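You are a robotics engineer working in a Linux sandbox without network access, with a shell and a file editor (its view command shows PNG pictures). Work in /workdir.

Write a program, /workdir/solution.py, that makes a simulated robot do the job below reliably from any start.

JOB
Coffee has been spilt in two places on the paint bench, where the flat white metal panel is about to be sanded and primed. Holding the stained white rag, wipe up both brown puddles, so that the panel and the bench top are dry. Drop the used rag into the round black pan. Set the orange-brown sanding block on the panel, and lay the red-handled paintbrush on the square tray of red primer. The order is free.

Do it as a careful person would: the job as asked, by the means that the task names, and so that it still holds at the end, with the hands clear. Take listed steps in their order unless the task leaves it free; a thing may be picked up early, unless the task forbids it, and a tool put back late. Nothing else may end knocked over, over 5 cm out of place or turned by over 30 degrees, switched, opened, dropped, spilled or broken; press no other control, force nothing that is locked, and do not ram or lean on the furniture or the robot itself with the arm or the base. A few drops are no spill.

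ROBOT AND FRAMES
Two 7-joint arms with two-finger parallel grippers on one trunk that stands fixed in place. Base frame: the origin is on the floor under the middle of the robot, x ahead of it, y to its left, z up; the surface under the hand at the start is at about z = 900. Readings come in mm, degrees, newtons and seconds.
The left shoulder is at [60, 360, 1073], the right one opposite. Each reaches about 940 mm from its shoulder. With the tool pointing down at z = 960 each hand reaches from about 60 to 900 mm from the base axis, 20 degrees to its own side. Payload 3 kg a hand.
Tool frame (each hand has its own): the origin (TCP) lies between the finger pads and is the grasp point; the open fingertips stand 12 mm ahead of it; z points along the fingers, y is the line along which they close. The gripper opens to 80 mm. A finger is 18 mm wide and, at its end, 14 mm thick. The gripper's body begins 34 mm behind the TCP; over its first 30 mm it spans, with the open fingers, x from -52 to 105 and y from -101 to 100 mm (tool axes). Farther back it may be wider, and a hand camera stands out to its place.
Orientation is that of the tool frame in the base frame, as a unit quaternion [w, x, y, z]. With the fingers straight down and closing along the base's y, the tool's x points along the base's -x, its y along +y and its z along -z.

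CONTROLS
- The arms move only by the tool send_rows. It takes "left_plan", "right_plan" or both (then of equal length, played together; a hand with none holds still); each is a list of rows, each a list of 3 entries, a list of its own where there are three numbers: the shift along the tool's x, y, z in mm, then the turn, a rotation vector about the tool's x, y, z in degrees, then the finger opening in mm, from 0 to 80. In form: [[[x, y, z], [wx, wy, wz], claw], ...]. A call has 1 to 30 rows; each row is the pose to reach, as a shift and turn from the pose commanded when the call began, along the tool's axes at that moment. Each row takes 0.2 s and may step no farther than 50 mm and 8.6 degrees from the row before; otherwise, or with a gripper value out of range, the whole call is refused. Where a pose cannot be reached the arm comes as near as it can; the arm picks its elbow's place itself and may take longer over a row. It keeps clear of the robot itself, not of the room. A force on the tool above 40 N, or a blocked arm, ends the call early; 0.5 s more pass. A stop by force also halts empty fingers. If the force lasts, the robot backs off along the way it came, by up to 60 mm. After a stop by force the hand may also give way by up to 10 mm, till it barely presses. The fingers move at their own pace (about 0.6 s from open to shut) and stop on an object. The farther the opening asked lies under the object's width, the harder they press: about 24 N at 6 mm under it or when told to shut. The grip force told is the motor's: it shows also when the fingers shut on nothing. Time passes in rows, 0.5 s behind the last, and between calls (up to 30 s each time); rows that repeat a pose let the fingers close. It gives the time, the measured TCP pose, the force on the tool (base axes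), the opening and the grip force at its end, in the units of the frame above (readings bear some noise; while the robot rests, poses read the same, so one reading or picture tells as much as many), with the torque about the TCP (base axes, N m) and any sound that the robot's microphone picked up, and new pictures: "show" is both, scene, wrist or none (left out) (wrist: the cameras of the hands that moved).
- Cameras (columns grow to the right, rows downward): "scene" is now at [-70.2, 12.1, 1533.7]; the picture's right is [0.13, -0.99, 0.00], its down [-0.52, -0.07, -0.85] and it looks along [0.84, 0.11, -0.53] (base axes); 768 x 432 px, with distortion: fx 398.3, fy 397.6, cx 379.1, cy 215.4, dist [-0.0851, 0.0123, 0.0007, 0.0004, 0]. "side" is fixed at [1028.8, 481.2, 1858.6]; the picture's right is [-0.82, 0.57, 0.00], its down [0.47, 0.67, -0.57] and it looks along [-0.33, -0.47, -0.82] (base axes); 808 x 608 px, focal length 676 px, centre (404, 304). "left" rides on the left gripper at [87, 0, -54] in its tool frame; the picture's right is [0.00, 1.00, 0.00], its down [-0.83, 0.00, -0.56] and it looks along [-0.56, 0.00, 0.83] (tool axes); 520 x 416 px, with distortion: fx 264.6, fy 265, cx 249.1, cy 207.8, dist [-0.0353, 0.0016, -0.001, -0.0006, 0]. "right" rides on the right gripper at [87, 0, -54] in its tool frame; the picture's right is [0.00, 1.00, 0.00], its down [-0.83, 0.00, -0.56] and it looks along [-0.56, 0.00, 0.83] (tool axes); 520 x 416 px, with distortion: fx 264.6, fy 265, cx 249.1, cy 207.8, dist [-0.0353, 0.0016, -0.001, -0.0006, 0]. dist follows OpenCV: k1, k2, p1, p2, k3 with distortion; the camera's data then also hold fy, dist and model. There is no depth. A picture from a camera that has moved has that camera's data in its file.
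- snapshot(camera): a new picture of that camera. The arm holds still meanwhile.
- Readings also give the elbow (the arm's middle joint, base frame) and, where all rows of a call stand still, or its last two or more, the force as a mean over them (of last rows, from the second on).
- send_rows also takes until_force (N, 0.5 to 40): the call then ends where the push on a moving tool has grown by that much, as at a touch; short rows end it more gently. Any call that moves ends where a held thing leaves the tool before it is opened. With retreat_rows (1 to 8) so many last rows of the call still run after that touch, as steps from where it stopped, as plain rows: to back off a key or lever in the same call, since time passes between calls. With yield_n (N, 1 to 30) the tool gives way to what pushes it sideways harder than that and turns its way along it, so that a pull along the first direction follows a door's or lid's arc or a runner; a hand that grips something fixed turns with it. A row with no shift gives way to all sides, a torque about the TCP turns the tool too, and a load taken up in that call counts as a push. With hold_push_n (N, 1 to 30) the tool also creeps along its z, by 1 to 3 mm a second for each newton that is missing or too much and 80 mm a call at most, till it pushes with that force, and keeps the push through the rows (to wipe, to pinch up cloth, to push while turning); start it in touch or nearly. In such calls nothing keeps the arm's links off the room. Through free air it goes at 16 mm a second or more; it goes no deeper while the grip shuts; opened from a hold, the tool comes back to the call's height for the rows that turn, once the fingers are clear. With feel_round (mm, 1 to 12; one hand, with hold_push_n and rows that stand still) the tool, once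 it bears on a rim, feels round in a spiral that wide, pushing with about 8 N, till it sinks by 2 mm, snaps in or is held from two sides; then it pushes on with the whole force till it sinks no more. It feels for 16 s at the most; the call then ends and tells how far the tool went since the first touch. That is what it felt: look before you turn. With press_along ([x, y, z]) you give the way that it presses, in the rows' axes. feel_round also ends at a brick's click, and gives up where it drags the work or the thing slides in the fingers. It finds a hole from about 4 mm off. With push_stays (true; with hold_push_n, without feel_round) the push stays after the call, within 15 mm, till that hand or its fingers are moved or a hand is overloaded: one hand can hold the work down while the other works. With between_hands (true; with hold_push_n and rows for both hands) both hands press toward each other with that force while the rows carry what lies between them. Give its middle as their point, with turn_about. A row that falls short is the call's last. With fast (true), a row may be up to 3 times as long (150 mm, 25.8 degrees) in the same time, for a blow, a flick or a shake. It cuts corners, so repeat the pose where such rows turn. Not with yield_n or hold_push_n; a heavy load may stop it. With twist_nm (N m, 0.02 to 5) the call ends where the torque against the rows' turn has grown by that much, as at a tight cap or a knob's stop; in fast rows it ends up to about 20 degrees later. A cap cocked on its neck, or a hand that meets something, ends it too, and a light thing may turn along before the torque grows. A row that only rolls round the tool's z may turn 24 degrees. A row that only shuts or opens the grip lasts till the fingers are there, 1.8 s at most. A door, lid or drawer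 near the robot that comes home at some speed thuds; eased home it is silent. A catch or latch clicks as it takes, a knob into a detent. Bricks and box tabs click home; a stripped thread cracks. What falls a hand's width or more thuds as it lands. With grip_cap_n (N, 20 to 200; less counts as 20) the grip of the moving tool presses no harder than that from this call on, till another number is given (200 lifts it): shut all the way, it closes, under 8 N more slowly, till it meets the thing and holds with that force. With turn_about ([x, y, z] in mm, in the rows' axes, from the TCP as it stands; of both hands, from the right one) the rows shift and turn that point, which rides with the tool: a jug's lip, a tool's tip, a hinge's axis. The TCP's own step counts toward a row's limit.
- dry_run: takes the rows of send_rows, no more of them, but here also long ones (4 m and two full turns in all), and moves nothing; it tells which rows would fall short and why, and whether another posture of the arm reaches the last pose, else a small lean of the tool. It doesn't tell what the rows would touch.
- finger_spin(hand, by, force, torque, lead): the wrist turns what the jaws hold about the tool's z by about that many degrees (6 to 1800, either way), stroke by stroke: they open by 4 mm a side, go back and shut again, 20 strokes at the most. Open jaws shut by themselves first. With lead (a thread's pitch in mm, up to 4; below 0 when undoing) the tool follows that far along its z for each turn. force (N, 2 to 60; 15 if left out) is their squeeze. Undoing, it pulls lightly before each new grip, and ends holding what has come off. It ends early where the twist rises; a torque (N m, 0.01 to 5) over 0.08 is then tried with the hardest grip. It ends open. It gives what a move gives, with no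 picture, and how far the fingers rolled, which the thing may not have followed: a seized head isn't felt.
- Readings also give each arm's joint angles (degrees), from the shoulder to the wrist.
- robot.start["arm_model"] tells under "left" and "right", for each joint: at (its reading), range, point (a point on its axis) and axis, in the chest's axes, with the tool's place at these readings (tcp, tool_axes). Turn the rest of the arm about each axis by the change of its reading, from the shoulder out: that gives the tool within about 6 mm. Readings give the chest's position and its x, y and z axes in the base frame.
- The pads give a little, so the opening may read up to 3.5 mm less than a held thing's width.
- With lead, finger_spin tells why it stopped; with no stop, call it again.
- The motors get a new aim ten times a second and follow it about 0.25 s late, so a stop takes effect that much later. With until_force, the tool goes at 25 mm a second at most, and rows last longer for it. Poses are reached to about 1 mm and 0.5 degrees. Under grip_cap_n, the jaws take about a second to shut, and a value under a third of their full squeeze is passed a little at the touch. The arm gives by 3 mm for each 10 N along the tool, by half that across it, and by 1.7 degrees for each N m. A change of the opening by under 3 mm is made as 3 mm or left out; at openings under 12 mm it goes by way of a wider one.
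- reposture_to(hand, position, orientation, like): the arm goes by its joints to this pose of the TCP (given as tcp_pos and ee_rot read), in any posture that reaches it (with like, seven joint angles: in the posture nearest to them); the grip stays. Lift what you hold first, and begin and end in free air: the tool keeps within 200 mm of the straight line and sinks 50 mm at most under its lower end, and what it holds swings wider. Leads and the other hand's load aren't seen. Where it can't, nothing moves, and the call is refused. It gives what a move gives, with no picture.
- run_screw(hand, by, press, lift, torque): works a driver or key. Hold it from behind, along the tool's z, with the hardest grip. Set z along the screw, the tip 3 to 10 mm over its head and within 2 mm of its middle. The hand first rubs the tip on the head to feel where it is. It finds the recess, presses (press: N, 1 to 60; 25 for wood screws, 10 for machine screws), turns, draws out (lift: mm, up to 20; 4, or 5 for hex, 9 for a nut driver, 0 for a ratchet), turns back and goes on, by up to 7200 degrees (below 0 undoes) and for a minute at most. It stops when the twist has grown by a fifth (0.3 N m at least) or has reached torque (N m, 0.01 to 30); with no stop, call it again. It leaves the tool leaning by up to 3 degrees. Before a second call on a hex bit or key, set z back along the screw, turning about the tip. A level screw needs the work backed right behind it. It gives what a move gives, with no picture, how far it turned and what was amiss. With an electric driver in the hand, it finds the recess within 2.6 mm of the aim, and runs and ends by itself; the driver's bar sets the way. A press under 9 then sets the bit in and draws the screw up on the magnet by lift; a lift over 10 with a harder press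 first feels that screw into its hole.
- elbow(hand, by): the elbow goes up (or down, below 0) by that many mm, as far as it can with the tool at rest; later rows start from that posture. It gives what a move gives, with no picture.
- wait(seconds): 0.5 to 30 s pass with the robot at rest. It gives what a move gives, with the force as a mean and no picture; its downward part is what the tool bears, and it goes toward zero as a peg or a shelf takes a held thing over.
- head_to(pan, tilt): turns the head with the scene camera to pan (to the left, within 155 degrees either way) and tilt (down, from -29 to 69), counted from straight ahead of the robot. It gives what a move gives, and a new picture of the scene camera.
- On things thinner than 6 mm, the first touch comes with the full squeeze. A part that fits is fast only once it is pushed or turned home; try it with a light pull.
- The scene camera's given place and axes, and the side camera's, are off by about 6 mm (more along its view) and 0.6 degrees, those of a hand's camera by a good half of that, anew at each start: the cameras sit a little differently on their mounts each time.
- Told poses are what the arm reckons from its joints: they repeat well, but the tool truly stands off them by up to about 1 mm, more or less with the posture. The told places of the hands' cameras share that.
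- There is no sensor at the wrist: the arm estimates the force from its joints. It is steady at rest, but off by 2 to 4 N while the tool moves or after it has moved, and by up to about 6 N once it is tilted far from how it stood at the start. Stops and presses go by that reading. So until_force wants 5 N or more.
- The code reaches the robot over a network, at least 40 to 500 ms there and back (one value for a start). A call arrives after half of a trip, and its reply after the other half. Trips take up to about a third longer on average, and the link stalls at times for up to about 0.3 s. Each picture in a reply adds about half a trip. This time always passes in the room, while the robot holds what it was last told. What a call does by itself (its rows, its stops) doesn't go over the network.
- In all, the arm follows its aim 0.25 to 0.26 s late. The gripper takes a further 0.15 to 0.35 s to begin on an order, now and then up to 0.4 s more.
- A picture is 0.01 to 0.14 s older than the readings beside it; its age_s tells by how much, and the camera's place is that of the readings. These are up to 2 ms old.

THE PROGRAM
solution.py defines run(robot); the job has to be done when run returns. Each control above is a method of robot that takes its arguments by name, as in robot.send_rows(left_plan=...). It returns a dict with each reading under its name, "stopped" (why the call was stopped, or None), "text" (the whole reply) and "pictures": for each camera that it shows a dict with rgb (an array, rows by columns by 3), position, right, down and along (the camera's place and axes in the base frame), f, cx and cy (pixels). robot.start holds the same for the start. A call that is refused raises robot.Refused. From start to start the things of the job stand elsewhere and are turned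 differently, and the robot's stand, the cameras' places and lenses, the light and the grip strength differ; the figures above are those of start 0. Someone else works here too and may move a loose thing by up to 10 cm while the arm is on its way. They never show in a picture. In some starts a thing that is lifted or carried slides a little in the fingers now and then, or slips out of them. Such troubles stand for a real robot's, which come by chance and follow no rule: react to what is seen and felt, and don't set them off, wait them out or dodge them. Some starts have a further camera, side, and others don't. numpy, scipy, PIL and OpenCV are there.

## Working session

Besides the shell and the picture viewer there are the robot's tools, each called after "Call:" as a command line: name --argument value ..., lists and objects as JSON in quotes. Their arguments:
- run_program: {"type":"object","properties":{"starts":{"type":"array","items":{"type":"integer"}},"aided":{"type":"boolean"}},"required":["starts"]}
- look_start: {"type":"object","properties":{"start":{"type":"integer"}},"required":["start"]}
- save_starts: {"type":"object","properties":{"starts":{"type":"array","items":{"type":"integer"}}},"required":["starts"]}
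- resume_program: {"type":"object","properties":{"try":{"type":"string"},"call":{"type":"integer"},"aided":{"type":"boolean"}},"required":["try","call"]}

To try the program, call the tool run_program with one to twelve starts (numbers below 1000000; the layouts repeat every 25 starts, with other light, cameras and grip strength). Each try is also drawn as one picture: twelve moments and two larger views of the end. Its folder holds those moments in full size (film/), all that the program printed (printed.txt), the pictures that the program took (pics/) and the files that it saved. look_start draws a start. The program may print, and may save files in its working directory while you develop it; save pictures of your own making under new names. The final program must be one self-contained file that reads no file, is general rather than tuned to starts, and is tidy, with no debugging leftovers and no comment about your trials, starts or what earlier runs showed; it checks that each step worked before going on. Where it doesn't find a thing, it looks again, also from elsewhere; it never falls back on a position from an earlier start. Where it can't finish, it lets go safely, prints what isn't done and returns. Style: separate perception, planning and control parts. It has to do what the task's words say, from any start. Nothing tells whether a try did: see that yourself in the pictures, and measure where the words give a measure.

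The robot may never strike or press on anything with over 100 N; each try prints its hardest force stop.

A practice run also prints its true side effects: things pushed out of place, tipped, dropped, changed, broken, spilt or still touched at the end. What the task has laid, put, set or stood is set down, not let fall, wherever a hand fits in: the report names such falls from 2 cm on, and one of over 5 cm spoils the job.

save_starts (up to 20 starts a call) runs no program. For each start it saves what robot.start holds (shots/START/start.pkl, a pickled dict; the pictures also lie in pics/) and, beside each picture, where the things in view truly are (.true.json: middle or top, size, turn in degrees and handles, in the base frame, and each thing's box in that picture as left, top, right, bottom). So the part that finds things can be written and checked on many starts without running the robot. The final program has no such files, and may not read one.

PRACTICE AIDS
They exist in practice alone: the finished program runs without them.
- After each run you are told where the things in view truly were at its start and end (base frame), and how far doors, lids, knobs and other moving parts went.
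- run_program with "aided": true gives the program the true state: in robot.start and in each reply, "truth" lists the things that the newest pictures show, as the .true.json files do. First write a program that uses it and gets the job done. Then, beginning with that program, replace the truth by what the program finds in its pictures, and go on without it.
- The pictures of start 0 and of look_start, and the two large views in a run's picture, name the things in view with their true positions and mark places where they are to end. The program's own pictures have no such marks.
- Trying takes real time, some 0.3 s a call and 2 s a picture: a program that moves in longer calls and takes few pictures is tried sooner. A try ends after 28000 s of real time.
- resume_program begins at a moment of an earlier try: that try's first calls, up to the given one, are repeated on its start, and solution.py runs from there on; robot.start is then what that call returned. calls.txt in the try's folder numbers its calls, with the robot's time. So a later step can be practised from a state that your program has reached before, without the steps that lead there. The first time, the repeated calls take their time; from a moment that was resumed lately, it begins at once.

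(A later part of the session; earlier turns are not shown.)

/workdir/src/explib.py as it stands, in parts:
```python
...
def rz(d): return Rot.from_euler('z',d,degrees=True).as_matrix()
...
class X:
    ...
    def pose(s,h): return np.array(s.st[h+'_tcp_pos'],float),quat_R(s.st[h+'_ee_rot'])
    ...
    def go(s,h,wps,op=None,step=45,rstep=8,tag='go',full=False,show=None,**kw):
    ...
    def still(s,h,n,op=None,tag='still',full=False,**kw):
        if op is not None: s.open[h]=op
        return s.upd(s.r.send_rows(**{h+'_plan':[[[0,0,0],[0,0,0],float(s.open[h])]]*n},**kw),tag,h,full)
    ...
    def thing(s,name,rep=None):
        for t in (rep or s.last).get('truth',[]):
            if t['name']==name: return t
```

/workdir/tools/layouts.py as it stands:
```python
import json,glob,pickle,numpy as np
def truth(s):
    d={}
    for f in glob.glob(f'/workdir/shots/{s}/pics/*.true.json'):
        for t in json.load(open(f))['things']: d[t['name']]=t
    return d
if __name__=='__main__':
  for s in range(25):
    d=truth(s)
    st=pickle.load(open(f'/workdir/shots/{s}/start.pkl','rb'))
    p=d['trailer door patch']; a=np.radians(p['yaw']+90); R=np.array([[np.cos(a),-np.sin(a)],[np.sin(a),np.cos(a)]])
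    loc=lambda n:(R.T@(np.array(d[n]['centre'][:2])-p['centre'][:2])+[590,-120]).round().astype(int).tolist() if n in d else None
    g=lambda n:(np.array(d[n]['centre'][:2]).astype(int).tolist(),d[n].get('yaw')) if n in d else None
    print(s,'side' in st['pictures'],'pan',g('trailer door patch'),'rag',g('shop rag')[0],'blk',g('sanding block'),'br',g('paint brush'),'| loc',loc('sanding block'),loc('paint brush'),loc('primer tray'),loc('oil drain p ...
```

```bash
cd /workdir; cat src/d_control.py src/e_job_stub.py src/dev.py
```

```text
# ======================================================================================
# Control
# ======================================================================================

class Rig:
    """The robot's calls, with its latest readings."""

    def __init__(self, robot):
        self.robot = robot
        self.readings = dict(robot.start)

    def call(self, method, **arguments):
        try:
            reply = getattr(self.robot, method)(**arguments)
        except self.robot.Refused as refusal:
            raise Trouble(f"{method} was refused: {refusal}") from refusal
        self.readings.update(reply)
        return reply

    def tool(self, side):
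        w, x, y, z = self.readings[f"{side}_ee_rot"]
        return np.array(self.readings[f"{side}_tcp_pos"], float), Rotation.from_quat([x, y, z, w]).as_matrix()

    def picture(self, camera):
        return self.call("snapshot", camera=camera)["pictures"][camera]

    def turn_head(self, pan, tilt):
        return self.call("head_to", pan=float(pan), tilt=float(tilt))["pictures"]["scene"]


class Hand:
    """Moves one hand through poses and works its fingers."""
    ROWS_A_CALL = 27
    TURN_A_ROW = 7.5

    def __init__(self, rig, arm):
        self.rig, self.arm, self.side = rig, arm, arm.side
        self.asked = min(80.0, self.width)
        self.load = None

    @property
    def pose(self):
        roll = self.rig.readings[f"{self.side}_joint angles"][6]
        return self.arm.unwound(pose_from_axes(*self.rig.tool(self.side)), roll)

    @property
    def width(self):
        return float(self.rig.readings[f"{self.side}_gripper_width"])

    @property
    def lift_force(self):
        return float(self.rig.readings[f"{self.side}_ft_force"][2])

    def _send(self, poses, **options):
        position, axes = self.rig.tool(self.side)
        poses = np.asarray(poses)
        shifts = (poses[:, :3] - position) @ axes
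        turns = Rotation.from_matrix(axes.T @ tool_axes(poses)).as_rotvec(degrees=True)
        rows = [[shift.tolist(), turn.tolist(), self.asked] for shift, turn in zip(shifts, turns)]
        return self.rig.call("send_rows", **{f"{self.side}_plan": rows}, **options)["stopped"]

    def follow(self, waypoints, step=35.0, settle=2, **options):
        """Go through the waypoints at `step` mm a row; returns why the arm stopped early, or None."""
        poses, last = [], self.pose
        for goal in np.atleast_2d(waypoints):
            turn = abs(goal[3] - last[3]) + apart(goal[4:], last[4:])
            rows = max(1, math.ceil(apart(goal[:3], last[:3]) / step), math.ceil(turn / self.TURN_A_ROW))
            poses.extend(np.linspace(last, goal, rows + 1)[1:])
            last = goal
        for first in range(0, len(poses), self.ROWS_A_CALL):
            part = poses[first:first + self.ROWS_A_CALL]
            stopped = self._send(part + [part[-1]] * settle, **options)
            if stopped:
                return stopped
        return None

    def move(self, waypoints, step=35.0):
        """Follow the waypoints through free air, and make sure that the hand got there."""
        goal = np.atleast_2d(waypoints)[-1]
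        stopped = self.follow(waypoints, step)
        if not stopped and apart(self.pose[:3], goal[:3]) > 2.5:
            stopped = self.follow(goal, step)
        if stopped or apart(self.pose[:3], goal[:3]) > 8:
            raise Trouble(f"the {self.side} hand did not get there: {stopped}")

    def feel(self, goal, force):
        """Go slowly toward the goal till something pushes back; returns the distance left."""
        self.follow(goal, step=5.0, settle=0, until_force=force)
        return apart(self.pose[:3], goal[:3])

    def pressing(self, force):
        """Options that keep the hand pushing straight down."""
        down = self.rig.tool(self.side)[1].T @ [0, 0, -1.0]
        return {"hold_push_n": float(np.clip(force, 1, 30)), "press_along": down.tolist()}

    def stay(self, rows, **options):
        still = [[0.0] * 3, [0.0] * 3, self.asked]
        return self.rig.call("send_rows", **{f"{self.side}_plan": [still] * rows}, **options)["stopped"]

    def grip(self, opening, rows=3, **options):
        self.asked = float(opening)
        self.stay(rows, **options)


# ======================================================================================
# The job
# ======================================================================================

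PINCH_OPENING = 60.0
HELD_WIDTH = {RAG: (0.7, 30), BLOCK: (50, 68), BRUSH: (14, 58)}


class Job:
    def __init__(self, robot):
        self.rig = Rig(robot)
        self.hands = [Hand(self.rig, Arm(side, robot.start)) for side in SIDES]
        self.world = World([place[:2] for hand in self.hands
                            for place in (hand.arm.shoulder, hand.arm.rest_pose(), hand.pose)])
        self.puddles = []

    def planner(self, hand):
        return Planner(hand.arm, self.world)

    def hand_for(self, places):
        return min(self.hands, key=lambda hand: max(hand.arm.span(xy) for xy in places))

    def go(self, hand, goal):
        route = self.planner(hand).route(hand.pose, goal, hand.asked, hand.load)
        hand.move(route, step=35.0 if hand.load is None else 25.0)

    def rest(self, hand):
        if apart(hand.pose[:3], hand.arm.rest_pose()[:3]) > 20:
            self.go(hand, hand.arm.rest_pose())

    def look(self, hand, target, radius, avoid=()):
        self.go(hand, self.planner(hand).viewpoint(hand.pose, target, radius, hand.asked, hand.load, avoid))
        return self.rig.picture(hand.side)

    def inspect(self, hand, shape):
        thing = self.world[shape]
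        self.rig.tag = 'inspect ' + shape.name
        self.look(hand, at_height(thing.xy, thing.top), math.hypot(shape.length, shape.width * (not shape.round)) / 2 + 15)
        return self.truth(shape)

    def truth(self, shape):
        t = self.rig.truths.get(NAMES[shape.name])
        if shape is RAG:
            c = np.array(t['own_corners'], float)
            thing = Thing(RAG, np.array(t['centre'][:2]), float(bearing(c[1] - c[0])))
        else:
            thing = Thing(shape, np.array(t['centre'][:2]), t['yaw'], t['foot_top_z'][0])
        self.world.note(thing)
        return thing

    def survey(self):
        for hand in self.hands:
            hand.move(hand.arm.rest_pose())
        self.rig.tag = 'survey'
        self.rig.turn_head(8, 38)
        for side in SIDES:
            self.rig.picture(side)
        for shape in JOB_SHAPES:
            self.truth(shape)
        p = self.world[PANEL]
        local = lambda x, y: p.xy + turned([x - 590, y + 120], p.yaw + 90)
        self.world.note(Thing(MIXER, local(908, 480), p.yaw + 90))
        self.world.note(Thing(CAN, local(590, 600)))
        self.puddles = [at_height(p.xy, p.top), at_height(local(790, -20), BENCH_Z)]

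    def take_rag(self, hand):
        rag = self.inspect(hand, RAG)
        planner = self.planner(hand)
        offsets = np.column_stack(combinations(np.arange(-48, 49, 16), np.arange(-48, 49, 16)))
        spots, demerit = rag.to_world(offsets), (np.linalg.norm(offsets, axis=1) / 45) ** 2
        pose, index = planner.pinch(hand.pose, spots, demerit, BENCH_Z, PINCH_OPENING, (RAG,))
        print('pinch', pose.round(1), offsets[index])
        hand.asked = PINCH_OPENING
        self.go(hand, backed_off(pose, APPROACH))
        self.rig.tag = 'pre rag'
        self.rig.picture(hand.side)
        hand.move(backed_off(pose, 65))
        hand.feel(backed_off(pose, 14), 9)
        hand.stay(2)
        idle = hand.lift_force
        hand.feel(raised(pose, -4), 6)
        print('touch', hand.pose.round(1), 'planned', pose[2], 'idle', idle)
        hand.grip(0, rows=8, **hand.pressing(6 + idle))
        self.world.forget(RAG)
        hang = float(np.linalg.norm(np.abs(offsets[index]) + RAG.length / 2)) - 15
        hand.load = Load(Shape("rag", 120, 120, hang, round=True), hang, hangs=True)
        hand.follow(backed_off(hand.pose, 30), step=10)
        print('width', hand.width)
        self.rig.tag = 'held rag'
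        self.hoist(hand)
        self.rig.picture(hand.side)

    def hoist(self, hand):
        planner, pose = self.planner(hand), hand.pose
        rise, inward, lean = combinations((0, 25, 50), (0, 30, 60, 100), (0, 8, 16))
        out = heading(hand.arm.azimuth(pose[:2]))
        poses = make_poses(at_height(pose[:2] - np.outer(inward, out), BENCH_Z + hand.load.height + 25 + rise),
                           pose[3] + 0 * rise, pose[4:] + np.outer(lean, out))
        cost = planner.cost(poses, 0, hand.load) + inward / 100 + lean / 30 + rise / 200
        hand.move(poses[cheapest(cost, "lift the rag")], step=20.0)

    def wipe(self, hand, puddle, radius):
        planner = self.planner(hand)
        on_panel = puddle[2] > BENCH_Z + 5
        loops = wiping_loops(puddle[:2], radius, self.world[PANEL] if on_panel else None)
        points = at_height(np.vstack([puddle[:2], loops[2][::2]]), puddle[2] + 6)
        low = planner.reach(hand.pose, np.vstack([points, points[0] + [0, 0, hand.load.height]]), 0, hand.load, (PANEL,), tip=True)[0]
        print('wipe', low.round(1))
        self.go(hand, raised(low, hand.load.height))
        idle = hand.lift_force
        hand.follow(raised(low, 30), step=10.0)
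        hand.feel(raised(low, 5), 7)
        hand.stay(5)
        gap = max(5.0, hand.pose[2] - low[2])
        for loop in loops:
            poses = np.tile(low, (len(loop) + 1, 1))
            poses[:, :2] = np.vstack([loop, loop[:1]])
            hand.follow(raised(poses, gap), step=12.0)
            push = hand.lift_force - idle
            print('   gap', round(gap, 1), 'push', round(push, 1), 'w', hand.width)
            gap = gap + 1.5 if push > 4 else gap if push > 2.5 else max(-0.5, gap - max(2.5, gap / 2))
        hand.move(raised(low, hand.load.height + 10), step=18.0)

    def clean(self):
        hand = self.hand_for([self.world[s].xy for s in (RAG, PAN)] + [p[:2] for p in self.puddles])
        self.rig.tag = 'puddle wet'
        self.look(hand, self.puddles[1], 110)
        self.take_rag(hand)
        for puddle in self.puddles:
            self.rig.tag = 'puddle wet held'
            self.look(hand, puddle, 75)
            self.wipe(hand, puddle, 38)
        for puddle in self.puddles:
            self.rig.tag = 'puddle dry held'
            self.look(hand, puddle, 75)
        pan = self.inspect(hand, PAN)
        low, high = self.planner(hand).reach(hand.pose, [at_height(pan.xy, pan.top + 5), at_height(pan.xy, pan.top + hand.load.height + 10)], 70, hand.load, (PAN,))
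        self.go(hand, high)
        hand.move(low, step=12.0)
        hand.grip(70, rows=5)
        hand.load = None
        hand.move(high, step=20.0)
        hand.asked = 80.0
        self.inspect(hand, PAN)
        self.rest(hand)

    def shift_nearer(self, hand, thing, support, grips):
        pose, shift = self.planner(hand).slide(hand.pose, thing, support, grips, 80)
        print('slide', pose.round(1), shift.round(1))
        hand.asked = 0.0
        self.go(hand, backed_off(pose, APPROACH))
        self.rig.tag = 'pre slide'
        self.rig.picture(hand.side)
        hand.move(backed_off(pose, 65))
        hand.feel(backed_off(pose, 12), 9)
        hand.stay(2)
        idle = hand.lift_force
        hand.feel(raised(pose, -5), 6)
        print('touch', hand.pose.round(1), 'idle', idle)
        hand.stay(3, **hand.pressing(6 + idle))
        hand.follow(shifted(hand.pose, [*shift, 0]), step=8.0, **hand.pressing(6 + idle))
        print('slid', hand.pose.round(1), self.rig.readings[hand.side + '_ft_force'])
        hand.move(raised(hand.pose, 25), step=12.0)
        hand.asked = 80.0
        self.world.note(replace(thing, xy=thing.xy + shift))

    def put(self, shape, onto, grips):
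        hand = self.hand_for([self.world[shape].xy, self.world[onto].xy])
        planner = self.planner(hand)
        support = self.inspect(hand, onto)
        for _ in range(4):
            thing = self.inspect(hand, shape)
            try:
                pose, load, cost = planner.grasp(hand.pose, thing, support, grips, 80)
                print('grasp', shape.name, pose.round(1), load.along, load.tilt, load.flip, round(cost, 2))
                if cost < 2.6 or shape is BRUSH:
                    break
            except Trouble as t:
                print(t)
            self.shift_nearer(hand, thing, support, grips)
            print('after slide', self.rig.truths[NAMES[shape.name]])
        self.go(hand, backed_off(pose, APPROACH))
        self.rig.tag = 'pre ' + shape.name
        self.rig.picture(hand.side)
        hand.move(backed_off(pose, 55))
        left = hand.feel(pose, 8)
        hand.grip(0, rows=5)
        print('gripped', hand.width, 'left', left)
        self.world.forget(shape)
        hand.load = load
        hand.move(backed_off(hand.pose, 35), step=10.0)
        goal = planner.placing(hand.pose, load, support, 80)
        print('place', goal.round(1))
        self.go(hand, raised(goal, 35))
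        self.rig.tag = 'hover ' + shape.name
        self.rig.picture(hand.side)
        self.rig.picture('scene')
        print('hover', self.rig.truths[NAMES[shape.name]], hand.width)
        left = hand.feel(raised(goal, -4), 6)
        print('set', left)
        hand.grip(80, rows=4)
        hand.load = None
        self.world.note(load.thing(goal))
        hand.move(backed_off(hand.pose, APPROACH), step=20.0)
        self.inspect(hand, shape)
        print('end', self.rig.truths[NAMES[shape.name]])


NAMES = {'rag': 'shop rag', 'pan': 'oil drain pan', 'panel': 'trailer door patch', 'tray': 'primer tray',
         'sanding block': 'sanding block', 'paintbrush': 'paint brush'}


def run(robot):
    np.set_printoptions(suppress=True)
    job = Job(robot)
    hook(job)
    try:
        job.survey()
        for step in (job.clean, lambda: job.put(BLOCK, PANEL, block_grips()), lambda: job.put(BRUSH, TRAY, brush_grips())):
            try:
                step()
            except Trouble as t:
                import traceback; print('TROUBLE', t, traceback.format_exc()[-700:])
                break
        for hand in job.hands:
            job.rest(hand)
    finally:
        job.dump()


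def hook(job):
    import pickle, time
    rig = job.rig
    rig.tag = 'start'
    rig.truths = {}
    log = []
    plain = rig.call

    def record(reply):
        for t in reply.get('truth', []) or []:
            rig.truths[t['name']] = t
        for cam, pic in (reply.get('pictures') or {}).items():
            pic = dict(pic)
            pic['png'] = cv2.imencode('.png', pic.pop('rgb')[..., ::-1])[1].tobytes()
            log.append(dict(cam=cam, tag=rig.tag, pic=pic, truths=dict(rig.truths),
                            readings={k: v for k, v in rig.readings.items() if k not in ('pictures', 'truth', 'text')},
                            loads={h.side: None if h.load is None else dict(vars(h.load), shape=vars(h.load.shape)) for h in job.hands}))

    def call(method, **arguments):
        reply = plain(method, **arguments)
        if reply.get('stopped') and 'as much as was asked' not in reply['stopped']:
            print('  [stop]', reply.get('clock'), reply['stopped'])
        record(reply)
        return reply

    rig.call = call
    record(rig.robot.start)
    job.dump = lambda: pickle.dump(log, open('log.pkl', 'wb'))
```

```bash
cd /workdir; cat src/explib.py; cat src/exp4.py; ls runs runs/007_start20 runs/007_start20/pics; cat runs/007_start20/calls.txt | head -30; cat runs/007_start20/printed.txt | head -30; cat tools/fake.py
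```

```text
import math, time
import numpy as np, cv2
from scipy.spatial.transform import Rotation as Rot

def quat_R(q): return Rot.from_quat([q[1],q[2],q[3],q[0]]).as_matrix()
def R_quat(R):
    x,y,z,w=Rot.from_matrix(R).as_quat(); return [float(w),float(x),float(y),float(z)]
DOWN=np.array([[-1,0,0],[0,1,0],[0,0,-1.]])
def rz(d): return Rot.from_euler('z',d,degrees=True).as_matrix()
def tool(yaw,tilt=0,az=0):
    ax=np.array([math.sin(math.radians(az)),-math.cos(math.radians(az)),0])
    return Rot.from_rotvec(ax*math.radians(tilt)).as_matrix()@rz(yaw)@DOWN
class X:
    def __init__(s,robot):
        s.r=robot; s.st=dict(robot.start); s.open={h:s.st[h+'_gripper_width'] for h in('left','right')}
    def upd(s,rep,tag='',h=None,full=False):
        s.st.update(rep); s.last=rep
        if full: print('---',tag,'\n',rep['text'])
        elif h: print('---',tag,'t',rep.get('clock'),'stop',rep['stopped'],'p',rep[h+'_tcp_pos'],'F',rep[h+'_ft_force'],'w',rep[h+'_gripper_width'],rep[h+'_finger_force'],'q',rep[h+'_joint angles'])
        return rep
    def pose(s,h): return np.array(s.st[h+'_tcp_pos'],float),quat_R(s.st[h+'_ee_rot'])
    def rows(s,h,wps,op=None,step=45,rstep=8):
        p0,R0=s.pose(h); p,R=p0,R0; out=[]
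        if op is not None: s.open[h]=op
        for q,Q in wps:
            q=np.array(q,float); Q=R if Q is None else Q
            w=Rot.from_matrix(R.T@Q).as_rotvec()
            n=max(1,math.ceil(np.linalg.norm(q-p)/step),math.ceil(np.degrees(np.linalg.norm(w))/rstep))
            for i in range(1,n+1):
                out.append((p+(q-p)*i/n,R@Rot.from_rotvec(w*i/n).as_matrix()))
            p,R=q,Q
        return out
    def enc(s,h,poses):
        p0,R0=s.pose(h)
        return [[(R0.T@(p-p0)).tolist(),np.degrees(Rot.from_matrix(R0.T@R).as_rotvec()).tolist(),float(min(80,s.open[h]))] for p,R in poses]
    def go(s,h,wps,op=None,step=45,rstep=8,tag='go',full=False,show=None,**kw):
        poses=s.rows(h,wps,op,step,rstep)
        while poses:
            ch,poses=poses[:20],poses[20:]
            k=dict(kw)
            if show and not poses: k['show']=show
            rep=s.upd(s.r.send_rows(**{h+'_plan':s.enc(h,ch)},**k),tag,h,full)
            if rep['stopped']: break
        return rep
    def still(s,h,n,op=None,tag='still',full=False,**kw):
        if op is not None: s.open[h]=op
        return s.upd(s.r.send_rows(**{h+'_plan':[[[0,0,0],[0,0,0],float(s.open[h])]]*n},**kw),tag,h,full)
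    def snap(s,c):
        rep=s.r.snapshot(camera=c); s.last=rep; return rep
    def thing(s,name,rep=None):
        for t in (rep or s.last).get('truth',[]):
            if t['name']==name: return t
def run(robot):
    x=X(robot); h='right'; x.open[h]=0; R=tool(0)
    def look(p):
        x.go(h,[(np.array([600,-280,1100]),R)],tag='away')
        x.go('left',[(np.array([590,-10,1130]),tool(0,-20,0))],show='wrist',tag='LOOK')
        print(x.thing('trailer door patch'))
        x.go('left',[((450,450,1200),tool(0))])
    for p,gap in ((np.array([509.,28,912]),26),(np.array([509.,28,912]),19),(np.array([721.,-43,900]),22),(np.array([721.,-43,900]),18)):
        x.go(h,[(p+[0,0,180],R),(p+[0,0,110],R)],step=40)
        x.go(h,[(p+[0,0,gap],R)],step=8)
        x.still(h,8)
        pts=[(p+[r*math.cos(a),r*math.sin(a),gap],R) for r in(15,30) for a in np.arange(0,6.2,0.785)]+[(p+[0,0,gap],R)]
        x.go(h,pts,step=12)
        x.still(h,3)
        x.go(h,[(p+[0,0,180],R)],step=25)
        look(p)
    x.upd(robot.wait(seconds=20))
    look(p)
    c=np.array([502,-233,900.])
    x.go(h,[(c+[0,0,200],R)],show='wrist')
    x.go(h,[(c+[0,0,60],R)],step=15,show='wrist')
    x.still(h,6,op=70,show='wrist')
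    x.go(h,[(c+[0,0,220],R)],step=25,show='both')
    print(x.thing('shop rag'))
runs:
003_start4
004_start4
005_start2
006_start4
007_start0
007_start2
007_start20

runs/007_start20:
calls.txt
film
film.png
log.pkl
pics
printed.txt
solution.py

runs/007_start20/pics:
000_left.json
000_left.png
000_right.json
000_right.png
000_scene.json
000_scene.png
000_side.json
000_side.png
004_scene.json
004_scene.png
005_left.json
005_left.png
006_right.json
006_right.png
009_right.json
009_right.png
011_right.json
011_right.png
014_right.json
014_right.png
024_right.json
024_right.png
027_right.json
027_right.png
049_right.json
049_right.png
068_right.json
068_right.png
070_right.json
070_right.png
073_right.json
073_right.png
080_right.json
080_right.png
084_left.json
084_left.png
088_left.json
088_left.png
1 2.6 s send_rows
2 5.4 s send_rows
3 6.5 s head_to
4 6.7 s snapshot
5 6.8 s snapshot
6 13.1 s send_rows
7 13.1 s snapshot
8 16.9 s send_rows
9 17.0 s snapshot
10 21.7 s send_rows
11 21.8 s snapshot
12 23.0 s send_rows
13 25.8 s send_rows
14 26.8 s send_rows
15 28.3 s send_rows
16 31.3 s send_rows
17 32.9 s send_rows
18 34.9 s send_rows
19 35.0 s snapshot
20 40.8 s send_rows
21 40.9 s snapshot
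22 46.0 s send_rows
23 48.5 s send_rows
24 50.3 s send_rows
25 51.9 s send_rows
26 55.7 s send_rows
27 61.9 s send_rows
28 68.1 s send_rows
29 74.0 s send_rows
30 80.2 s send_rows
pinch [ 685. -333.  912.    0.   -0.   -0.] [0. 0.]
touch [ 685.1 -333.1  914.1    0.1    0.1   -0.1] planned 912.0 idle 1.6
width 0.0
wipe [509.   28.  930.    9.8   0.    0. ]
   gap 5.2 push -1.0 w 0.0
   gap 2.6 push -0.3 w 0.0
   gap 0.1 push 0.9 w 0.0
   gap -0.5 push -0.4 w 0.0
   gap -0.5 push 0.1 w 0.0
   gap -0.5 push -1.4 w 0.0
wipe [721.1 -42.7 918.  189.6   0.    0. ]
   gap 5.0 push -1.4 w 0.0
   gap 2.5 push 0.7 w 0.0
   gap 0.0 push -1.6 w 0.0
   gap -0.5 push -1.1 w 0.0
   gap -0.5 push -1.8 w 0.0
   gap -0.5 push -1.0 w 0.0
no way to take the sanding block
TROUBLE no way to draw the sanding block nearer  in (job.clean, lambda: job.put(BLOCK, PANEL, block_grips()), lambda: job.put(BRUSH, TRAY, brush_grips())):
                                    ~~~~~~~^^^^^^^^^^^^^^^^^^^^^^^^^^^^^
  File "solution.py", line 910, in put
    self.shift_nearer(hand, thing, support, grips)
    ~~~~~~~~~~~~~~~~~^^^^^^^^^^^^^^^^^^^^^^^^^^^^^
  File "solution.py", line 878, in shift_nearer
    pose, shift = self.planner(hand).slide(hand.pose, thing, support, grips, 80)
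                  ~~~~~~~~~~~~~~~~~~~~~~~~^^^^^^^^^^^^^^^^^^^^^^^^^^^^^^^^^^^^^^
  File "solution.py", line 602, in slide
    raise Trouble(f"no way to draw the {thing.shape.name} nearer")
<run_path>.Trouble: no way to draw the sanding block nearer

"""Kinematic stand-in for the robot: checks the planning offline."""
import pickle,sys,time,numpy as np,importlib.util
from scipy.spatial.transform import Rotation as Rot
sys.path.insert(0,'/workdir/tools')
from layouts import truth
spec=importlib.util.spec_from_file_location('sol','/workdir/solution.py'); S=importlib.util.module_from_spec(spec); sys.modules['sol']=S; spec.loader.exec_module(S)
class Fake:
    class Refused(Exception): pass
    def __init__(s,n):
        s.start=pickle.load(open(f'/workdir/shots/{n}/start.pkl','rb')); s.t=truth(n); s.start['truth']=list(s.t.values()); s.start['pictures']={}
        s.st={k:v for k,v in s.start.items()}; s.job=None; s.rows=0
    def rep(s): return dict(s.st,stopped=None,truth=list(s.t.values()),pictures={})
    def send_rows(s,**k):
        for h in s.job.hands:
            rows=k.get(h.side+'_plan')
            if not rows: continue
            s.rows+=len(rows)+3
            p,R=s.job.rig.tool(h.side); yaw=h.pose[3]
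            for r in rows:
                q=p+R@r[0]; Q=R@Rot.from_rotvec(r[1],degrees=True).as_matrix(); pose=S.pose_from_axes(q,Q); yaw+=S.wrapped(pose[3]-yaw)
            if 'hold_push_n' in k and np.linalg.norm(q-p)>10:
                t=s.t['sanding block']; t['centre']=(np.array(t['centre'])+[*(q-p)[:2],0]).tolist()
            if h.load is not None and not h.load.hangs:
                pose[3]=yaw; th=h.load.thing(pose); t=s.t[S.NAMES[th.shape.name]]; t['centre']=[*th.xy.round().tolist(),0]; t['yaw']=round(th.yaw); t['foot_top_z']=[round(th.base)+4,0]
            x,y,z,w=Rot.from_matrix(Q).as_quat()
            s.st[h.side+'_tcp_pos']=q.tolist(); s.st[h.side+'_ee_rot']=[w,x,y,z]; s.st[h.side+'_gripper_width']=rows[-1][2]
            s.st[h.side+'_joint angles']=[0]*6+[h.arm.sign*(yaw-h.arm.azimuth(q[:2]))]
        return s.rep()
    def snapshot(s,camera): return s.rep()
    def head_to(s,**k): return s.rep()
if __name__=='__main__':
  np.set_printoptions(suppress=True)
  for n in map(int,sys.argv[1:]):
    print('=====',n); f=Fake(n); t0=time.time()
    oh=S.hook
    def hk(job): f.job=job; oh(job); job.dump=lambda:None; job.rig.picture=lambda c:job.rig.call('snapshot',camera=c); job.rig.turn_head=lambda a,b:None
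    S.hook=hk
    try: S.run(f)
    except S.Trouble as e: print('TROUBLE',e)
    S.hook=oh; print('cpu',round(time.time()-t0,1),'robot s',round(f.rows*.2))
```

```bash
cd /workdir; cat tools/mont.py; python3 tools/mont.py scratch/m.png 3 1 runs/007_start20/pics/011_right.png runs/007_start20/pics/014_right.png runs/007_start20/pics/024_right.png runs/007_start2/pics/011_right.png runs/007_start2/pics/014_right.png runs/007_start2/pics/024_right.png; cat runs/007_start2/printed.txt | head -4; cat runs/007_start0/printed.txt | head -4; ls runs/007_start2/pics
```

```text
import sys, cv2, numpy as np
def mont(files,out,cols=2,scale=1.0):
    ims=[cv2.imread(f) for f in files]
    ims=[i for i in ims if i is not None]
    if scale!=1: ims=[cv2.resize(i,None,fx=scale,fy=scale,interpolation=cv2.INTER_AREA if scale<1 else cv2.INTER_CUBIC) for i in ims]
    h=max(i.shape[0] for i in ims); w=max(i.shape[1] for i in ims)
    rows=(len(ims)+cols-1)//cols
    M=np.zeros((rows*h,cols*w,3),np.uint8)
    for k,i in enumerate(ims):
        r,c=divmod(k,cols); M[r*h:r*h+i.shape[0],c*w:c*w+i.shape[1]]=i
    cv2.imwrite(out,M)
if __name__=='__main__':
    mont(sys.argv[4:],sys.argv[1],int(sys.argv[2]),float(sys.argv[3]))
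pinch [ 721. -369.  912.  165.    0.   -0.] [0. 0.]
touch [ 721.4 -369.   914.4  165.1   -0.1    0.1] planned 912.0 idle 0.0
width 0.0
wipe [544.   -7.  930.  185.1   0.    0. ]
pinch [ 932.6 -225.5  914.9  180.    31.    -0. ] [-32. -32.]
touch [ 930.1 -225.7  917.1  179.8   31.1   -0.1] planned 914.9213502826159 idle 2.3
width 2.6
wipe [ 590.  -120.   930.   158.4    0.     0. ]
000_left.json
000_left.png
000_right.json
000_right.png
000_scene.json
000_scene.png
000_side.json
000_side.png
004_scene.json
004_scene.png
005_left.json
005_left.png
006_right.json
006_right.png
009_right.json
009_right.png
013_right.json
013_right.png
016_right.json
016_right.png
026_right.json
026_right.png
029_right.json
029_right.png
050_right.json
050_right.png
069_right.json
069_right.png
071_right.json
071_right.png
073_right.json
073_right.png
081_right.json
081_right.png
085_left.json
085_left.png
089_left.json
089_left.png
091_left.json
091_left.png
103_left.json
103_left.png
105_left.json
105_left.png
112_left.json
112_left.png
113_scene.json
113_scene.png
118_left.json
118_left.png
121_left.json
121_left.png
123_left.json
123_left.png
125_left.json
125_left.png
132_left.json
132_left.png
133_scene.json
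133_scene.png
140_left.json
140_left.png[ WARN:0@0.028] global loadsave.cpp:275 findDecoder imread_('runs/007_start2/pics/011_right.png'): can't open/read file: check file path/integrity
[ WARN:0@0.028] global loadsave.cpp:275 findDecoder imread_('runs/007_start2/pics/014_right.png'): can't open/read file: check file path/integrity
[ WARN:0@0.028] global loadsave.cpp:275 findDecoder imread_('runs/007_start2/pics/024_right.png'): can't open/read file: check file path/integrity
```

View /workdir/scratch/m.png

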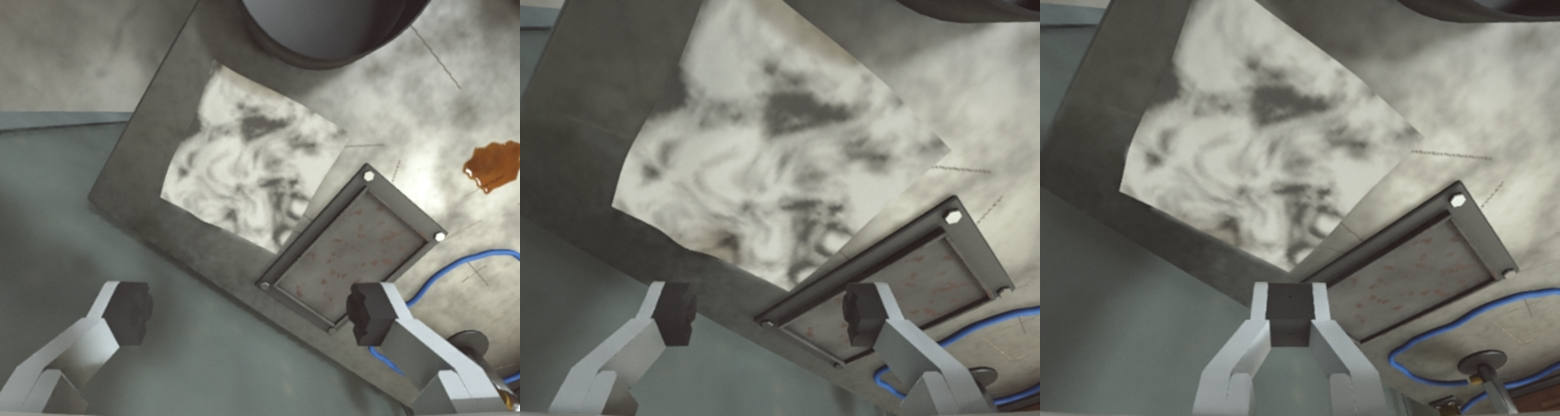

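```bash
cd /workdir; cat > src/exp5.py <<'EOF'
def run(robot):
    x=X(robot); h='right'
    p0,R=x.pose(h)
    c=p0.copy(); c[2]=912
    def attempt(op,force,rows=8,pre=0,yaw=0,off=(0,0),**kw):
        RR=rz(yaw)@R; cc=c+[off[0],off[1],0]
        x.go(h,[(cc+[0,0,40],RR)],op=op,tag='above'); x.still(h,2,tag='-')
        x.go(h,[(cc+[0,0,-4],RR)],step=5,until_force=6,tag='touch')
        if pre: x.still(h,pre,hold_push_n=force,tag='pre')
        x.still(h,rows,op=0,hold_push_n=force,tag='close %s %s'%(op,force),**kw)
        x.go(h,[(cc+[0,0,30],RR)],step=10,tag='LIFT',show='wrist')
        print(x.thing('shop rag'))
        return x.st[h+'_gripper_width']>0.6
    for a in VARIANTS:
        if attempt(**a): break
EOF
cat src/explib.py src/exp5.py > solution.py; echo "VARIANTS=[dict(op=60,force=12,pre=4),dict(op=80,force=12,pre=4),dict(op=40,force=18,pre=4)]" >> solution.py
```

```text
(no output)
```

Call:
resume_program --try "007_start20" --call 11 --aided true

```text
start 20: the program ran to its end; ended at 37 s after 6 calls; force stops 0; side effects: white rag is still touched; white rag was laid on the spill, not wiped over it; picture: runs/008_start20/film.png
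truly, at the start (base frame, mm): shop rag middle [685.0, -333.0, 901.0], its own corners [[663.0, -210.0, 901.0], [563.0, -356.0, 901.0], [708.0, -452.0, 903.0], [807.0, -313.0, 901.0]], 100% lying open; oil drain pan middle [502.0, -233.0, 930.0], turned 45.0 degrees; sanding block middle [961.0, 261.0, 915.0], turned -107.0 degrees; trailer door patch middle [509.0, 28.0, 906.0], turned -135.0 degrees; paint brush middle [675.0, 239.0, 908.0], turned -167.0 degrees; primer tray middle [806.0, 156.0, 908.0], turned 45.0 degrees
truly, at the end (base frame, mm): shop rag middle [683.0, -336.0, 910.0], its own corners [[628.0, -263.0, 901.0], [580.0, -360.0, 901.0], [743.0, -397.0, 901.0], [786.0, -318.0, 901.0]], 62% lying open; oil drain pan middle [502.0, -233.0, 930.0], turned 45.0 degrees; sanding block middle [961.0, 261.0, 915.0], turned -107.0 degrees; trailer door patch middle [509.0, 28.0, 906.0], turned -135.0 degrees; paint brush middle [675.0, 239.0, 908.0], turned -167.0 degrees; primer tray middle [806.0, 156.0, 908.0], turned 45.0 degrees; spray gun trigger middle [984.0, -63.0, 964.0], turned to -0.0 degrees (shut 0.0, open 22.0); spray gun hose middle [972.0, -27.0, 906.0]; spray gun middle [1004.0, -42.0, 999.0], turned -135.0 degrees
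truly, parts that move: spray gun trigger turns from 0 (shut) to 22 (open) degrees: -0 at the start, -0 to -0 on the way, -0 at the end
--- above t 22.8 stop None p [685.7, -333.5, 953.2] F [-1.4, -1.7, 0.2] w 60.1 0.1 q [-1.3, 20.9, 4.0, 108.2, -1.6, 51.3, 3.3]
--- - t 23.8 stop None p [685.6, -333.4, 953.1] F [-1.2, -1.7, -0.4] w 60.1 0.0 q [-1.3, 20.9, 4.0, 108.3, -1.5, 51.3, 3.3]
--- touch t 26.5 stop stopped in row 10 (right hand): the force on the tool changed by as much as was asked; the commanded pose now lies on the row's line, as far along as the tool got p [685.3, -333.5, 914.2] F [-0.1, -0.5, 2.5] w 60.1 0.0 q [-1.1, 24.2, 3.7, 109.6, -1.9, 46.6, 3.6]
--- pre t 27.9 stop None p [685.7, -333.4, 913.9] F [-1.5, -0.9, 11.0] w 60.1 0.5 q [-1.0, 24.3, 3.7, 109.6, -2.0, 46.3, 3.7]
--- close 60 12 t 34.9 stop None p [686.6, -332.8, 914.2] F [-1.0, -2.2, 12.8] w 3.5 4.4 q [-0.9, 24.3, 3.6, 109.5, -2.1, 46.3, 3.7]
--- LIFT t 36.6 stop None p [683.5, -333.7, 935.7] F [0.8, -1.7, -0.8] w 2.3 33.9 q [-1.3, 22.0, 3.9, 109.4, -1.3, 49.0, 3.0]
{'name': 'shop rag', 'centre': [683.0, -336.0, 910.0], 'corners': [[628.0, -263.0, 901.0], [580.0, -360.0, 901.0], [743.0, -397.0, 901.0], [786.0, -318.0, 901.0]], 'top_z': 935.0, 'own_corners': [[628.0, -263.0, 901.0], [580.0, -360.0, 901.0], [743.0, -397.0, 901.0], [786.0, -318.0, 901.0]], 'lies_open': 0.62}
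```

```bash
cd /workdir; cat src/explib.py src/exp5.py > solution.py; echo "VARIANTS=[dict(op=60,force=7.6,pre=0),dict(op=60,force=12,pre=0),dict(op=60,force=12,pre=4)]" >> solution.py
```

```text
(no output)
```

Call:
resume_program --try "007_start20" --call 11 --aided true

```text
start 20: the program ran to its end; ended at 48 s after 10 calls; force stops 0; side effects: white rag is still touched; white rag was laid on the spill, not wiped over it; picture: runs/009_start20/film.png
truly, at the start (base frame, mm): shop rag middle [685.0, -333.0, 901.0], its own corners [[663.0, -210.0, 901.0], [563.0, -356.0, 901.0], [708.0, -452.0, 903.0], [807.0, -313.0, 901.0]], 100% lying open; oil drain pan middle [502.0, -233.0, 930.0], turned 45.0 degrees; sanding block middle [961.0, 261.0, 915.0], turned -107.0 degrees; trailer door patch middle [509.0, 28.0, 906.0], turned -135.0 degrees; paint brush middle [675.0, 239.0, 908.0], turned -167.0 degrees; primer tray middle [806.0, 156.0, 908.0], turned 45.0 degrees
truly, at the end (base frame, mm): shop rag middle [682.0, -336.0, 913.0], its own corners [[604.0, -280.0, 901.0], [594.0, -353.0, 901.0], [740.0, -415.0, 904.0], [775.0, -292.0, 908.0]], 61% lying open; oil drain pan middle [502.0, -233.0, 930.0], turned 45.0 degrees; sanding block middle [961.0, 261.0, 915.0], turned -107.0 degrees; trailer door patch middle [509.0, 28.0, 906.0], turned -135.0 degrees; paint brush middle [675.0, 239.0, 908.0], turned -167.0 degrees; primer tray middle [806.0, 156.0, 908.0], turned 45.0 degrees; spray gun trigger middle [984.0, -63.0, 964.0], turned to -0.0 degrees (shut 0.0, open 22.0); spray gun hose middle [972.0, -27.0, 906.0]; spray gun middle [1004.0, -42.0, 999.0], turned -135.0 degrees
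truly, parts that move: spray gun trigger turns from 0 (shut) to 22 (open) degrees: -0 at the start, -0 to -0 on the way, -0 at the end
--- above t 22.8 stop None p [685.6, -333.2, 953.2] F [-1.2, -1.7, 0.4] w 60.1 0.0 q [-1.3, 20.9, 4.0, 108.2, -1.6, 51.3, 3.3]
--- - t 23.8 stop None p [685.2, -333.0, 952.7] F [-0.9, -1.4, 0.2] w 60.1 0.2 q [-1.3, 20.9, 4.0, 108.4, -1.5, 51.2, 3.4]
--- touch t 26.3 stop stopped in row 9 (right hand): the force on the tool changed by as much as was asked; the commanded pose now lies on the row's line, as far along as the tool got p [685.8, -333.4, 913.9] F [-1.2, -1.1, 3.1] w 60.1 0.0 q [-1.1, 24.3, 3.7, 109.4, -1.9, 46.7, 3.6]
--- close 60 7.6 t 33.3 stop None p [685.6, -333.7, 913.8] F [-0.2, -1.0, 7.6] w 1.2 1.9 q [-1.0, 24.1, 3.6, 109.9, -2.1, 46.0, 3.8]
--- LIFT t 34.5 stop None p [684.9, -332.8, 938.5] F [1.2, -1.0, -0.2] w 0.4 0.1 q [-1.2, 22.1, 3.9, 108.7, -1.6, 49.9, 3.1]
{'name': 'shop rag', 'centre': [687.0, -341.0, 901.0], 'corners': [[645.0, -227.0, 901.0], [570.0, -387.0, 901.0], [730.0, -451.0, 907.0], [800.0, -296.0, 912.0]], 'top_z': 912.0, 'own_corners': [[645.0, -227.0, 901.0], [570.0, -387.0, 901.0], [730.0, -451.0, 907.0], [800.0, -296.0, 912.0]], 'lies_open': 1.0}
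--- above t 36.1 stop None p [684.6, -333.7, 952.4] F [-0.9, -1.8, 0.5] w 59.3 0.0 q [-1.2, 20.7, 3.9, 108.8, -1.4, 50.6, 3.2]
--- - t 37.0 stop None p [684.6, -333.7, 952.3] F [-0.7, -1.6, 0.6] w 59.3 0.0 q [-1.2, 20.7, 3.9, 108.8, -1.4, 50.6, 3.2]
--- touch t 39.6 stop stopped in row 9 (right hand): the force on the tool changed by as much as was asked; the commanded pose now lies on the row's line, as far along as the tool got p [685.7, -333.7, 914.0] F [1.5, -1.8, 2.8] w 59.3 0.0 q [-1.0, 24.4, 3.7, 109.3, -1.8, 47.0, 3.5]
--- close 60 12 t 46.6 stop None p [686.8, -333.6, 914.1] F [2.1, -2.2, 12.6] w 2.3 5.9 q [-0.9, 24.5, 3.5, 109.2, -2.0, 46.6, 3.8]
--- LIFT t 47.8 stop None p [683.2, -333.1, 934.4] F [1.3, -1.7, 0.1] w 2.3 6.1 q [-1.3, 22.1, 3.9, 109.5, -1.2, 48.9, 2.8]
{'name': 'shop rag', 'centre': [682.0, -336.0, 913.0], 'corners': [[604.0, -280.0, 901.0], [594.0, -353.0, 901.0], [740.0, -415.0, 904.0], [775.0, -292.0, 908.0]], 'top_z': 949.0, 'own_corners': [[604.0, -280.0, 901.0], [594.0, -353.0, 901.0], [740.0, -415.0, 904.0], [775.0, -292.0, 908.0]], 'lies_open': 0.61}
```

```bash
cd /workdir; cat scratch/dbg.py; cat tools/layouts.py; ls shots/20/pics; python3 tools/mont.py scratch/m.png 2 1.2 shots/20/pics/000_scene.png runs/007_start20/pics/084_left.png runs/007_start20/pics/088_left.png runs/007_start20/pics/000_side.png
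```

```text
import sys; sys.path.insert(0,'tools')
from fake import *
np.set_printoptions(suppress=True,precision=2,linewidth=160)
n=int(sys.argv[1]); f=Fake(n); job=S.Job(f); f.job=job; S.hook(job); job.rig.picture=lambda c:None; job.rig.turn_head=lambda a,b:None
job.survey(); h=job.hands[0]; P=job.planner(h); W=job.world
W.note(S.replace(W[S.BRUSH],xy=W[S.TRAY].xy,base=916.,yaw=W[S.TRAY].yaw))
b=W[S.BLOCK]
for d in np.arange(126,200,18):
  for L in (90,130,170,210):
    m=S.replace(b,xy=b.xy+L*S.heading(d)); W.things[b.shape.name]=m
    try: c=P.grasp(h.pose,m,W[S.PANEL],S.block_grips(),80)[2]
    except S.Trouble: c=None
    print(d,L,m.xy,round(h.arm.span(m.xy)),round(W.bench_margin(m.xy)),c)
W.things[b.shape.name]=b
yaw,lean=P.attitudes(b.xy,(22,32,40,47),sideways=(-15,0,15))
poses=S.make_poses(np.tile([*b.xy,b.top],(len(yaw),1)),yaw,lean); poses[:,2]+=S.tip_drop(poses,0)
c=P._approach_cost(poses,0,(b.shape,))
for i in np.argsort(c)[:5]: print(poses[i],c[i],h.arm.posture(poses[i:i+1],S.tool_axes(poses[i:i+1])))
for d in np.arange(126,200,18):
    shift=130*S.heading(d)
    swept = np.vstack([S.at_height(b.outline() + share * shift, b.base + 8) for share in np.linspace(0, 1, 6)])
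    print(d,W.distance(swept, [b.shape.name]).reshape(6, -1).min(1))
import json,glob,pickle,numpy as np
def truth(s):
    d={}
    for f in glob.glob(f'/workdir/shots/{s}/pics/*.true.json'):
        for t in json.load(open(f))['things']: d[t['name']]=t
    return d
if __name__=='__main__':
  for s in range(25):
    d=truth(s)
    st=pickle.load(open(f'/workdir/shots/{s}/start.pkl','rb'))
    p=d['trailer door patch']; a=np.radians(p['yaw']+90); R=np.array([[np.cos(a),-np.sin(a)],[np.sin(a),np.cos(a)]])
    loc=lambda n:(R.T@(np.array(d[n]['centre'][:2])-p['centre'][:2])+[590,-120]).round().astype(int).tolist() if n in d else None
    g=lambda n:(np.array(d[n]['centre'][:2]).astype(int).tolist(),d[n].get('yaw')) if n in d else None
    print(s,'side' in st['pictures'],'pan',g('trailer door patch'),'rag',g('shop rag')[0],'blk',g('sanding block'),'br',g('paint brush'),'| loc',loc('sanding block'),loc('paint brush'),loc('primer tray'),loc('oil drain pan'),loc('shop rag'))
000_left.json
000_left.png
000_left.true.json
000_right.json
000_right.png
000_right.true.json
000_scene.json
000_scene.png
000_scene.true.json
000_side.json
000_side.png
000_side.true.json
```

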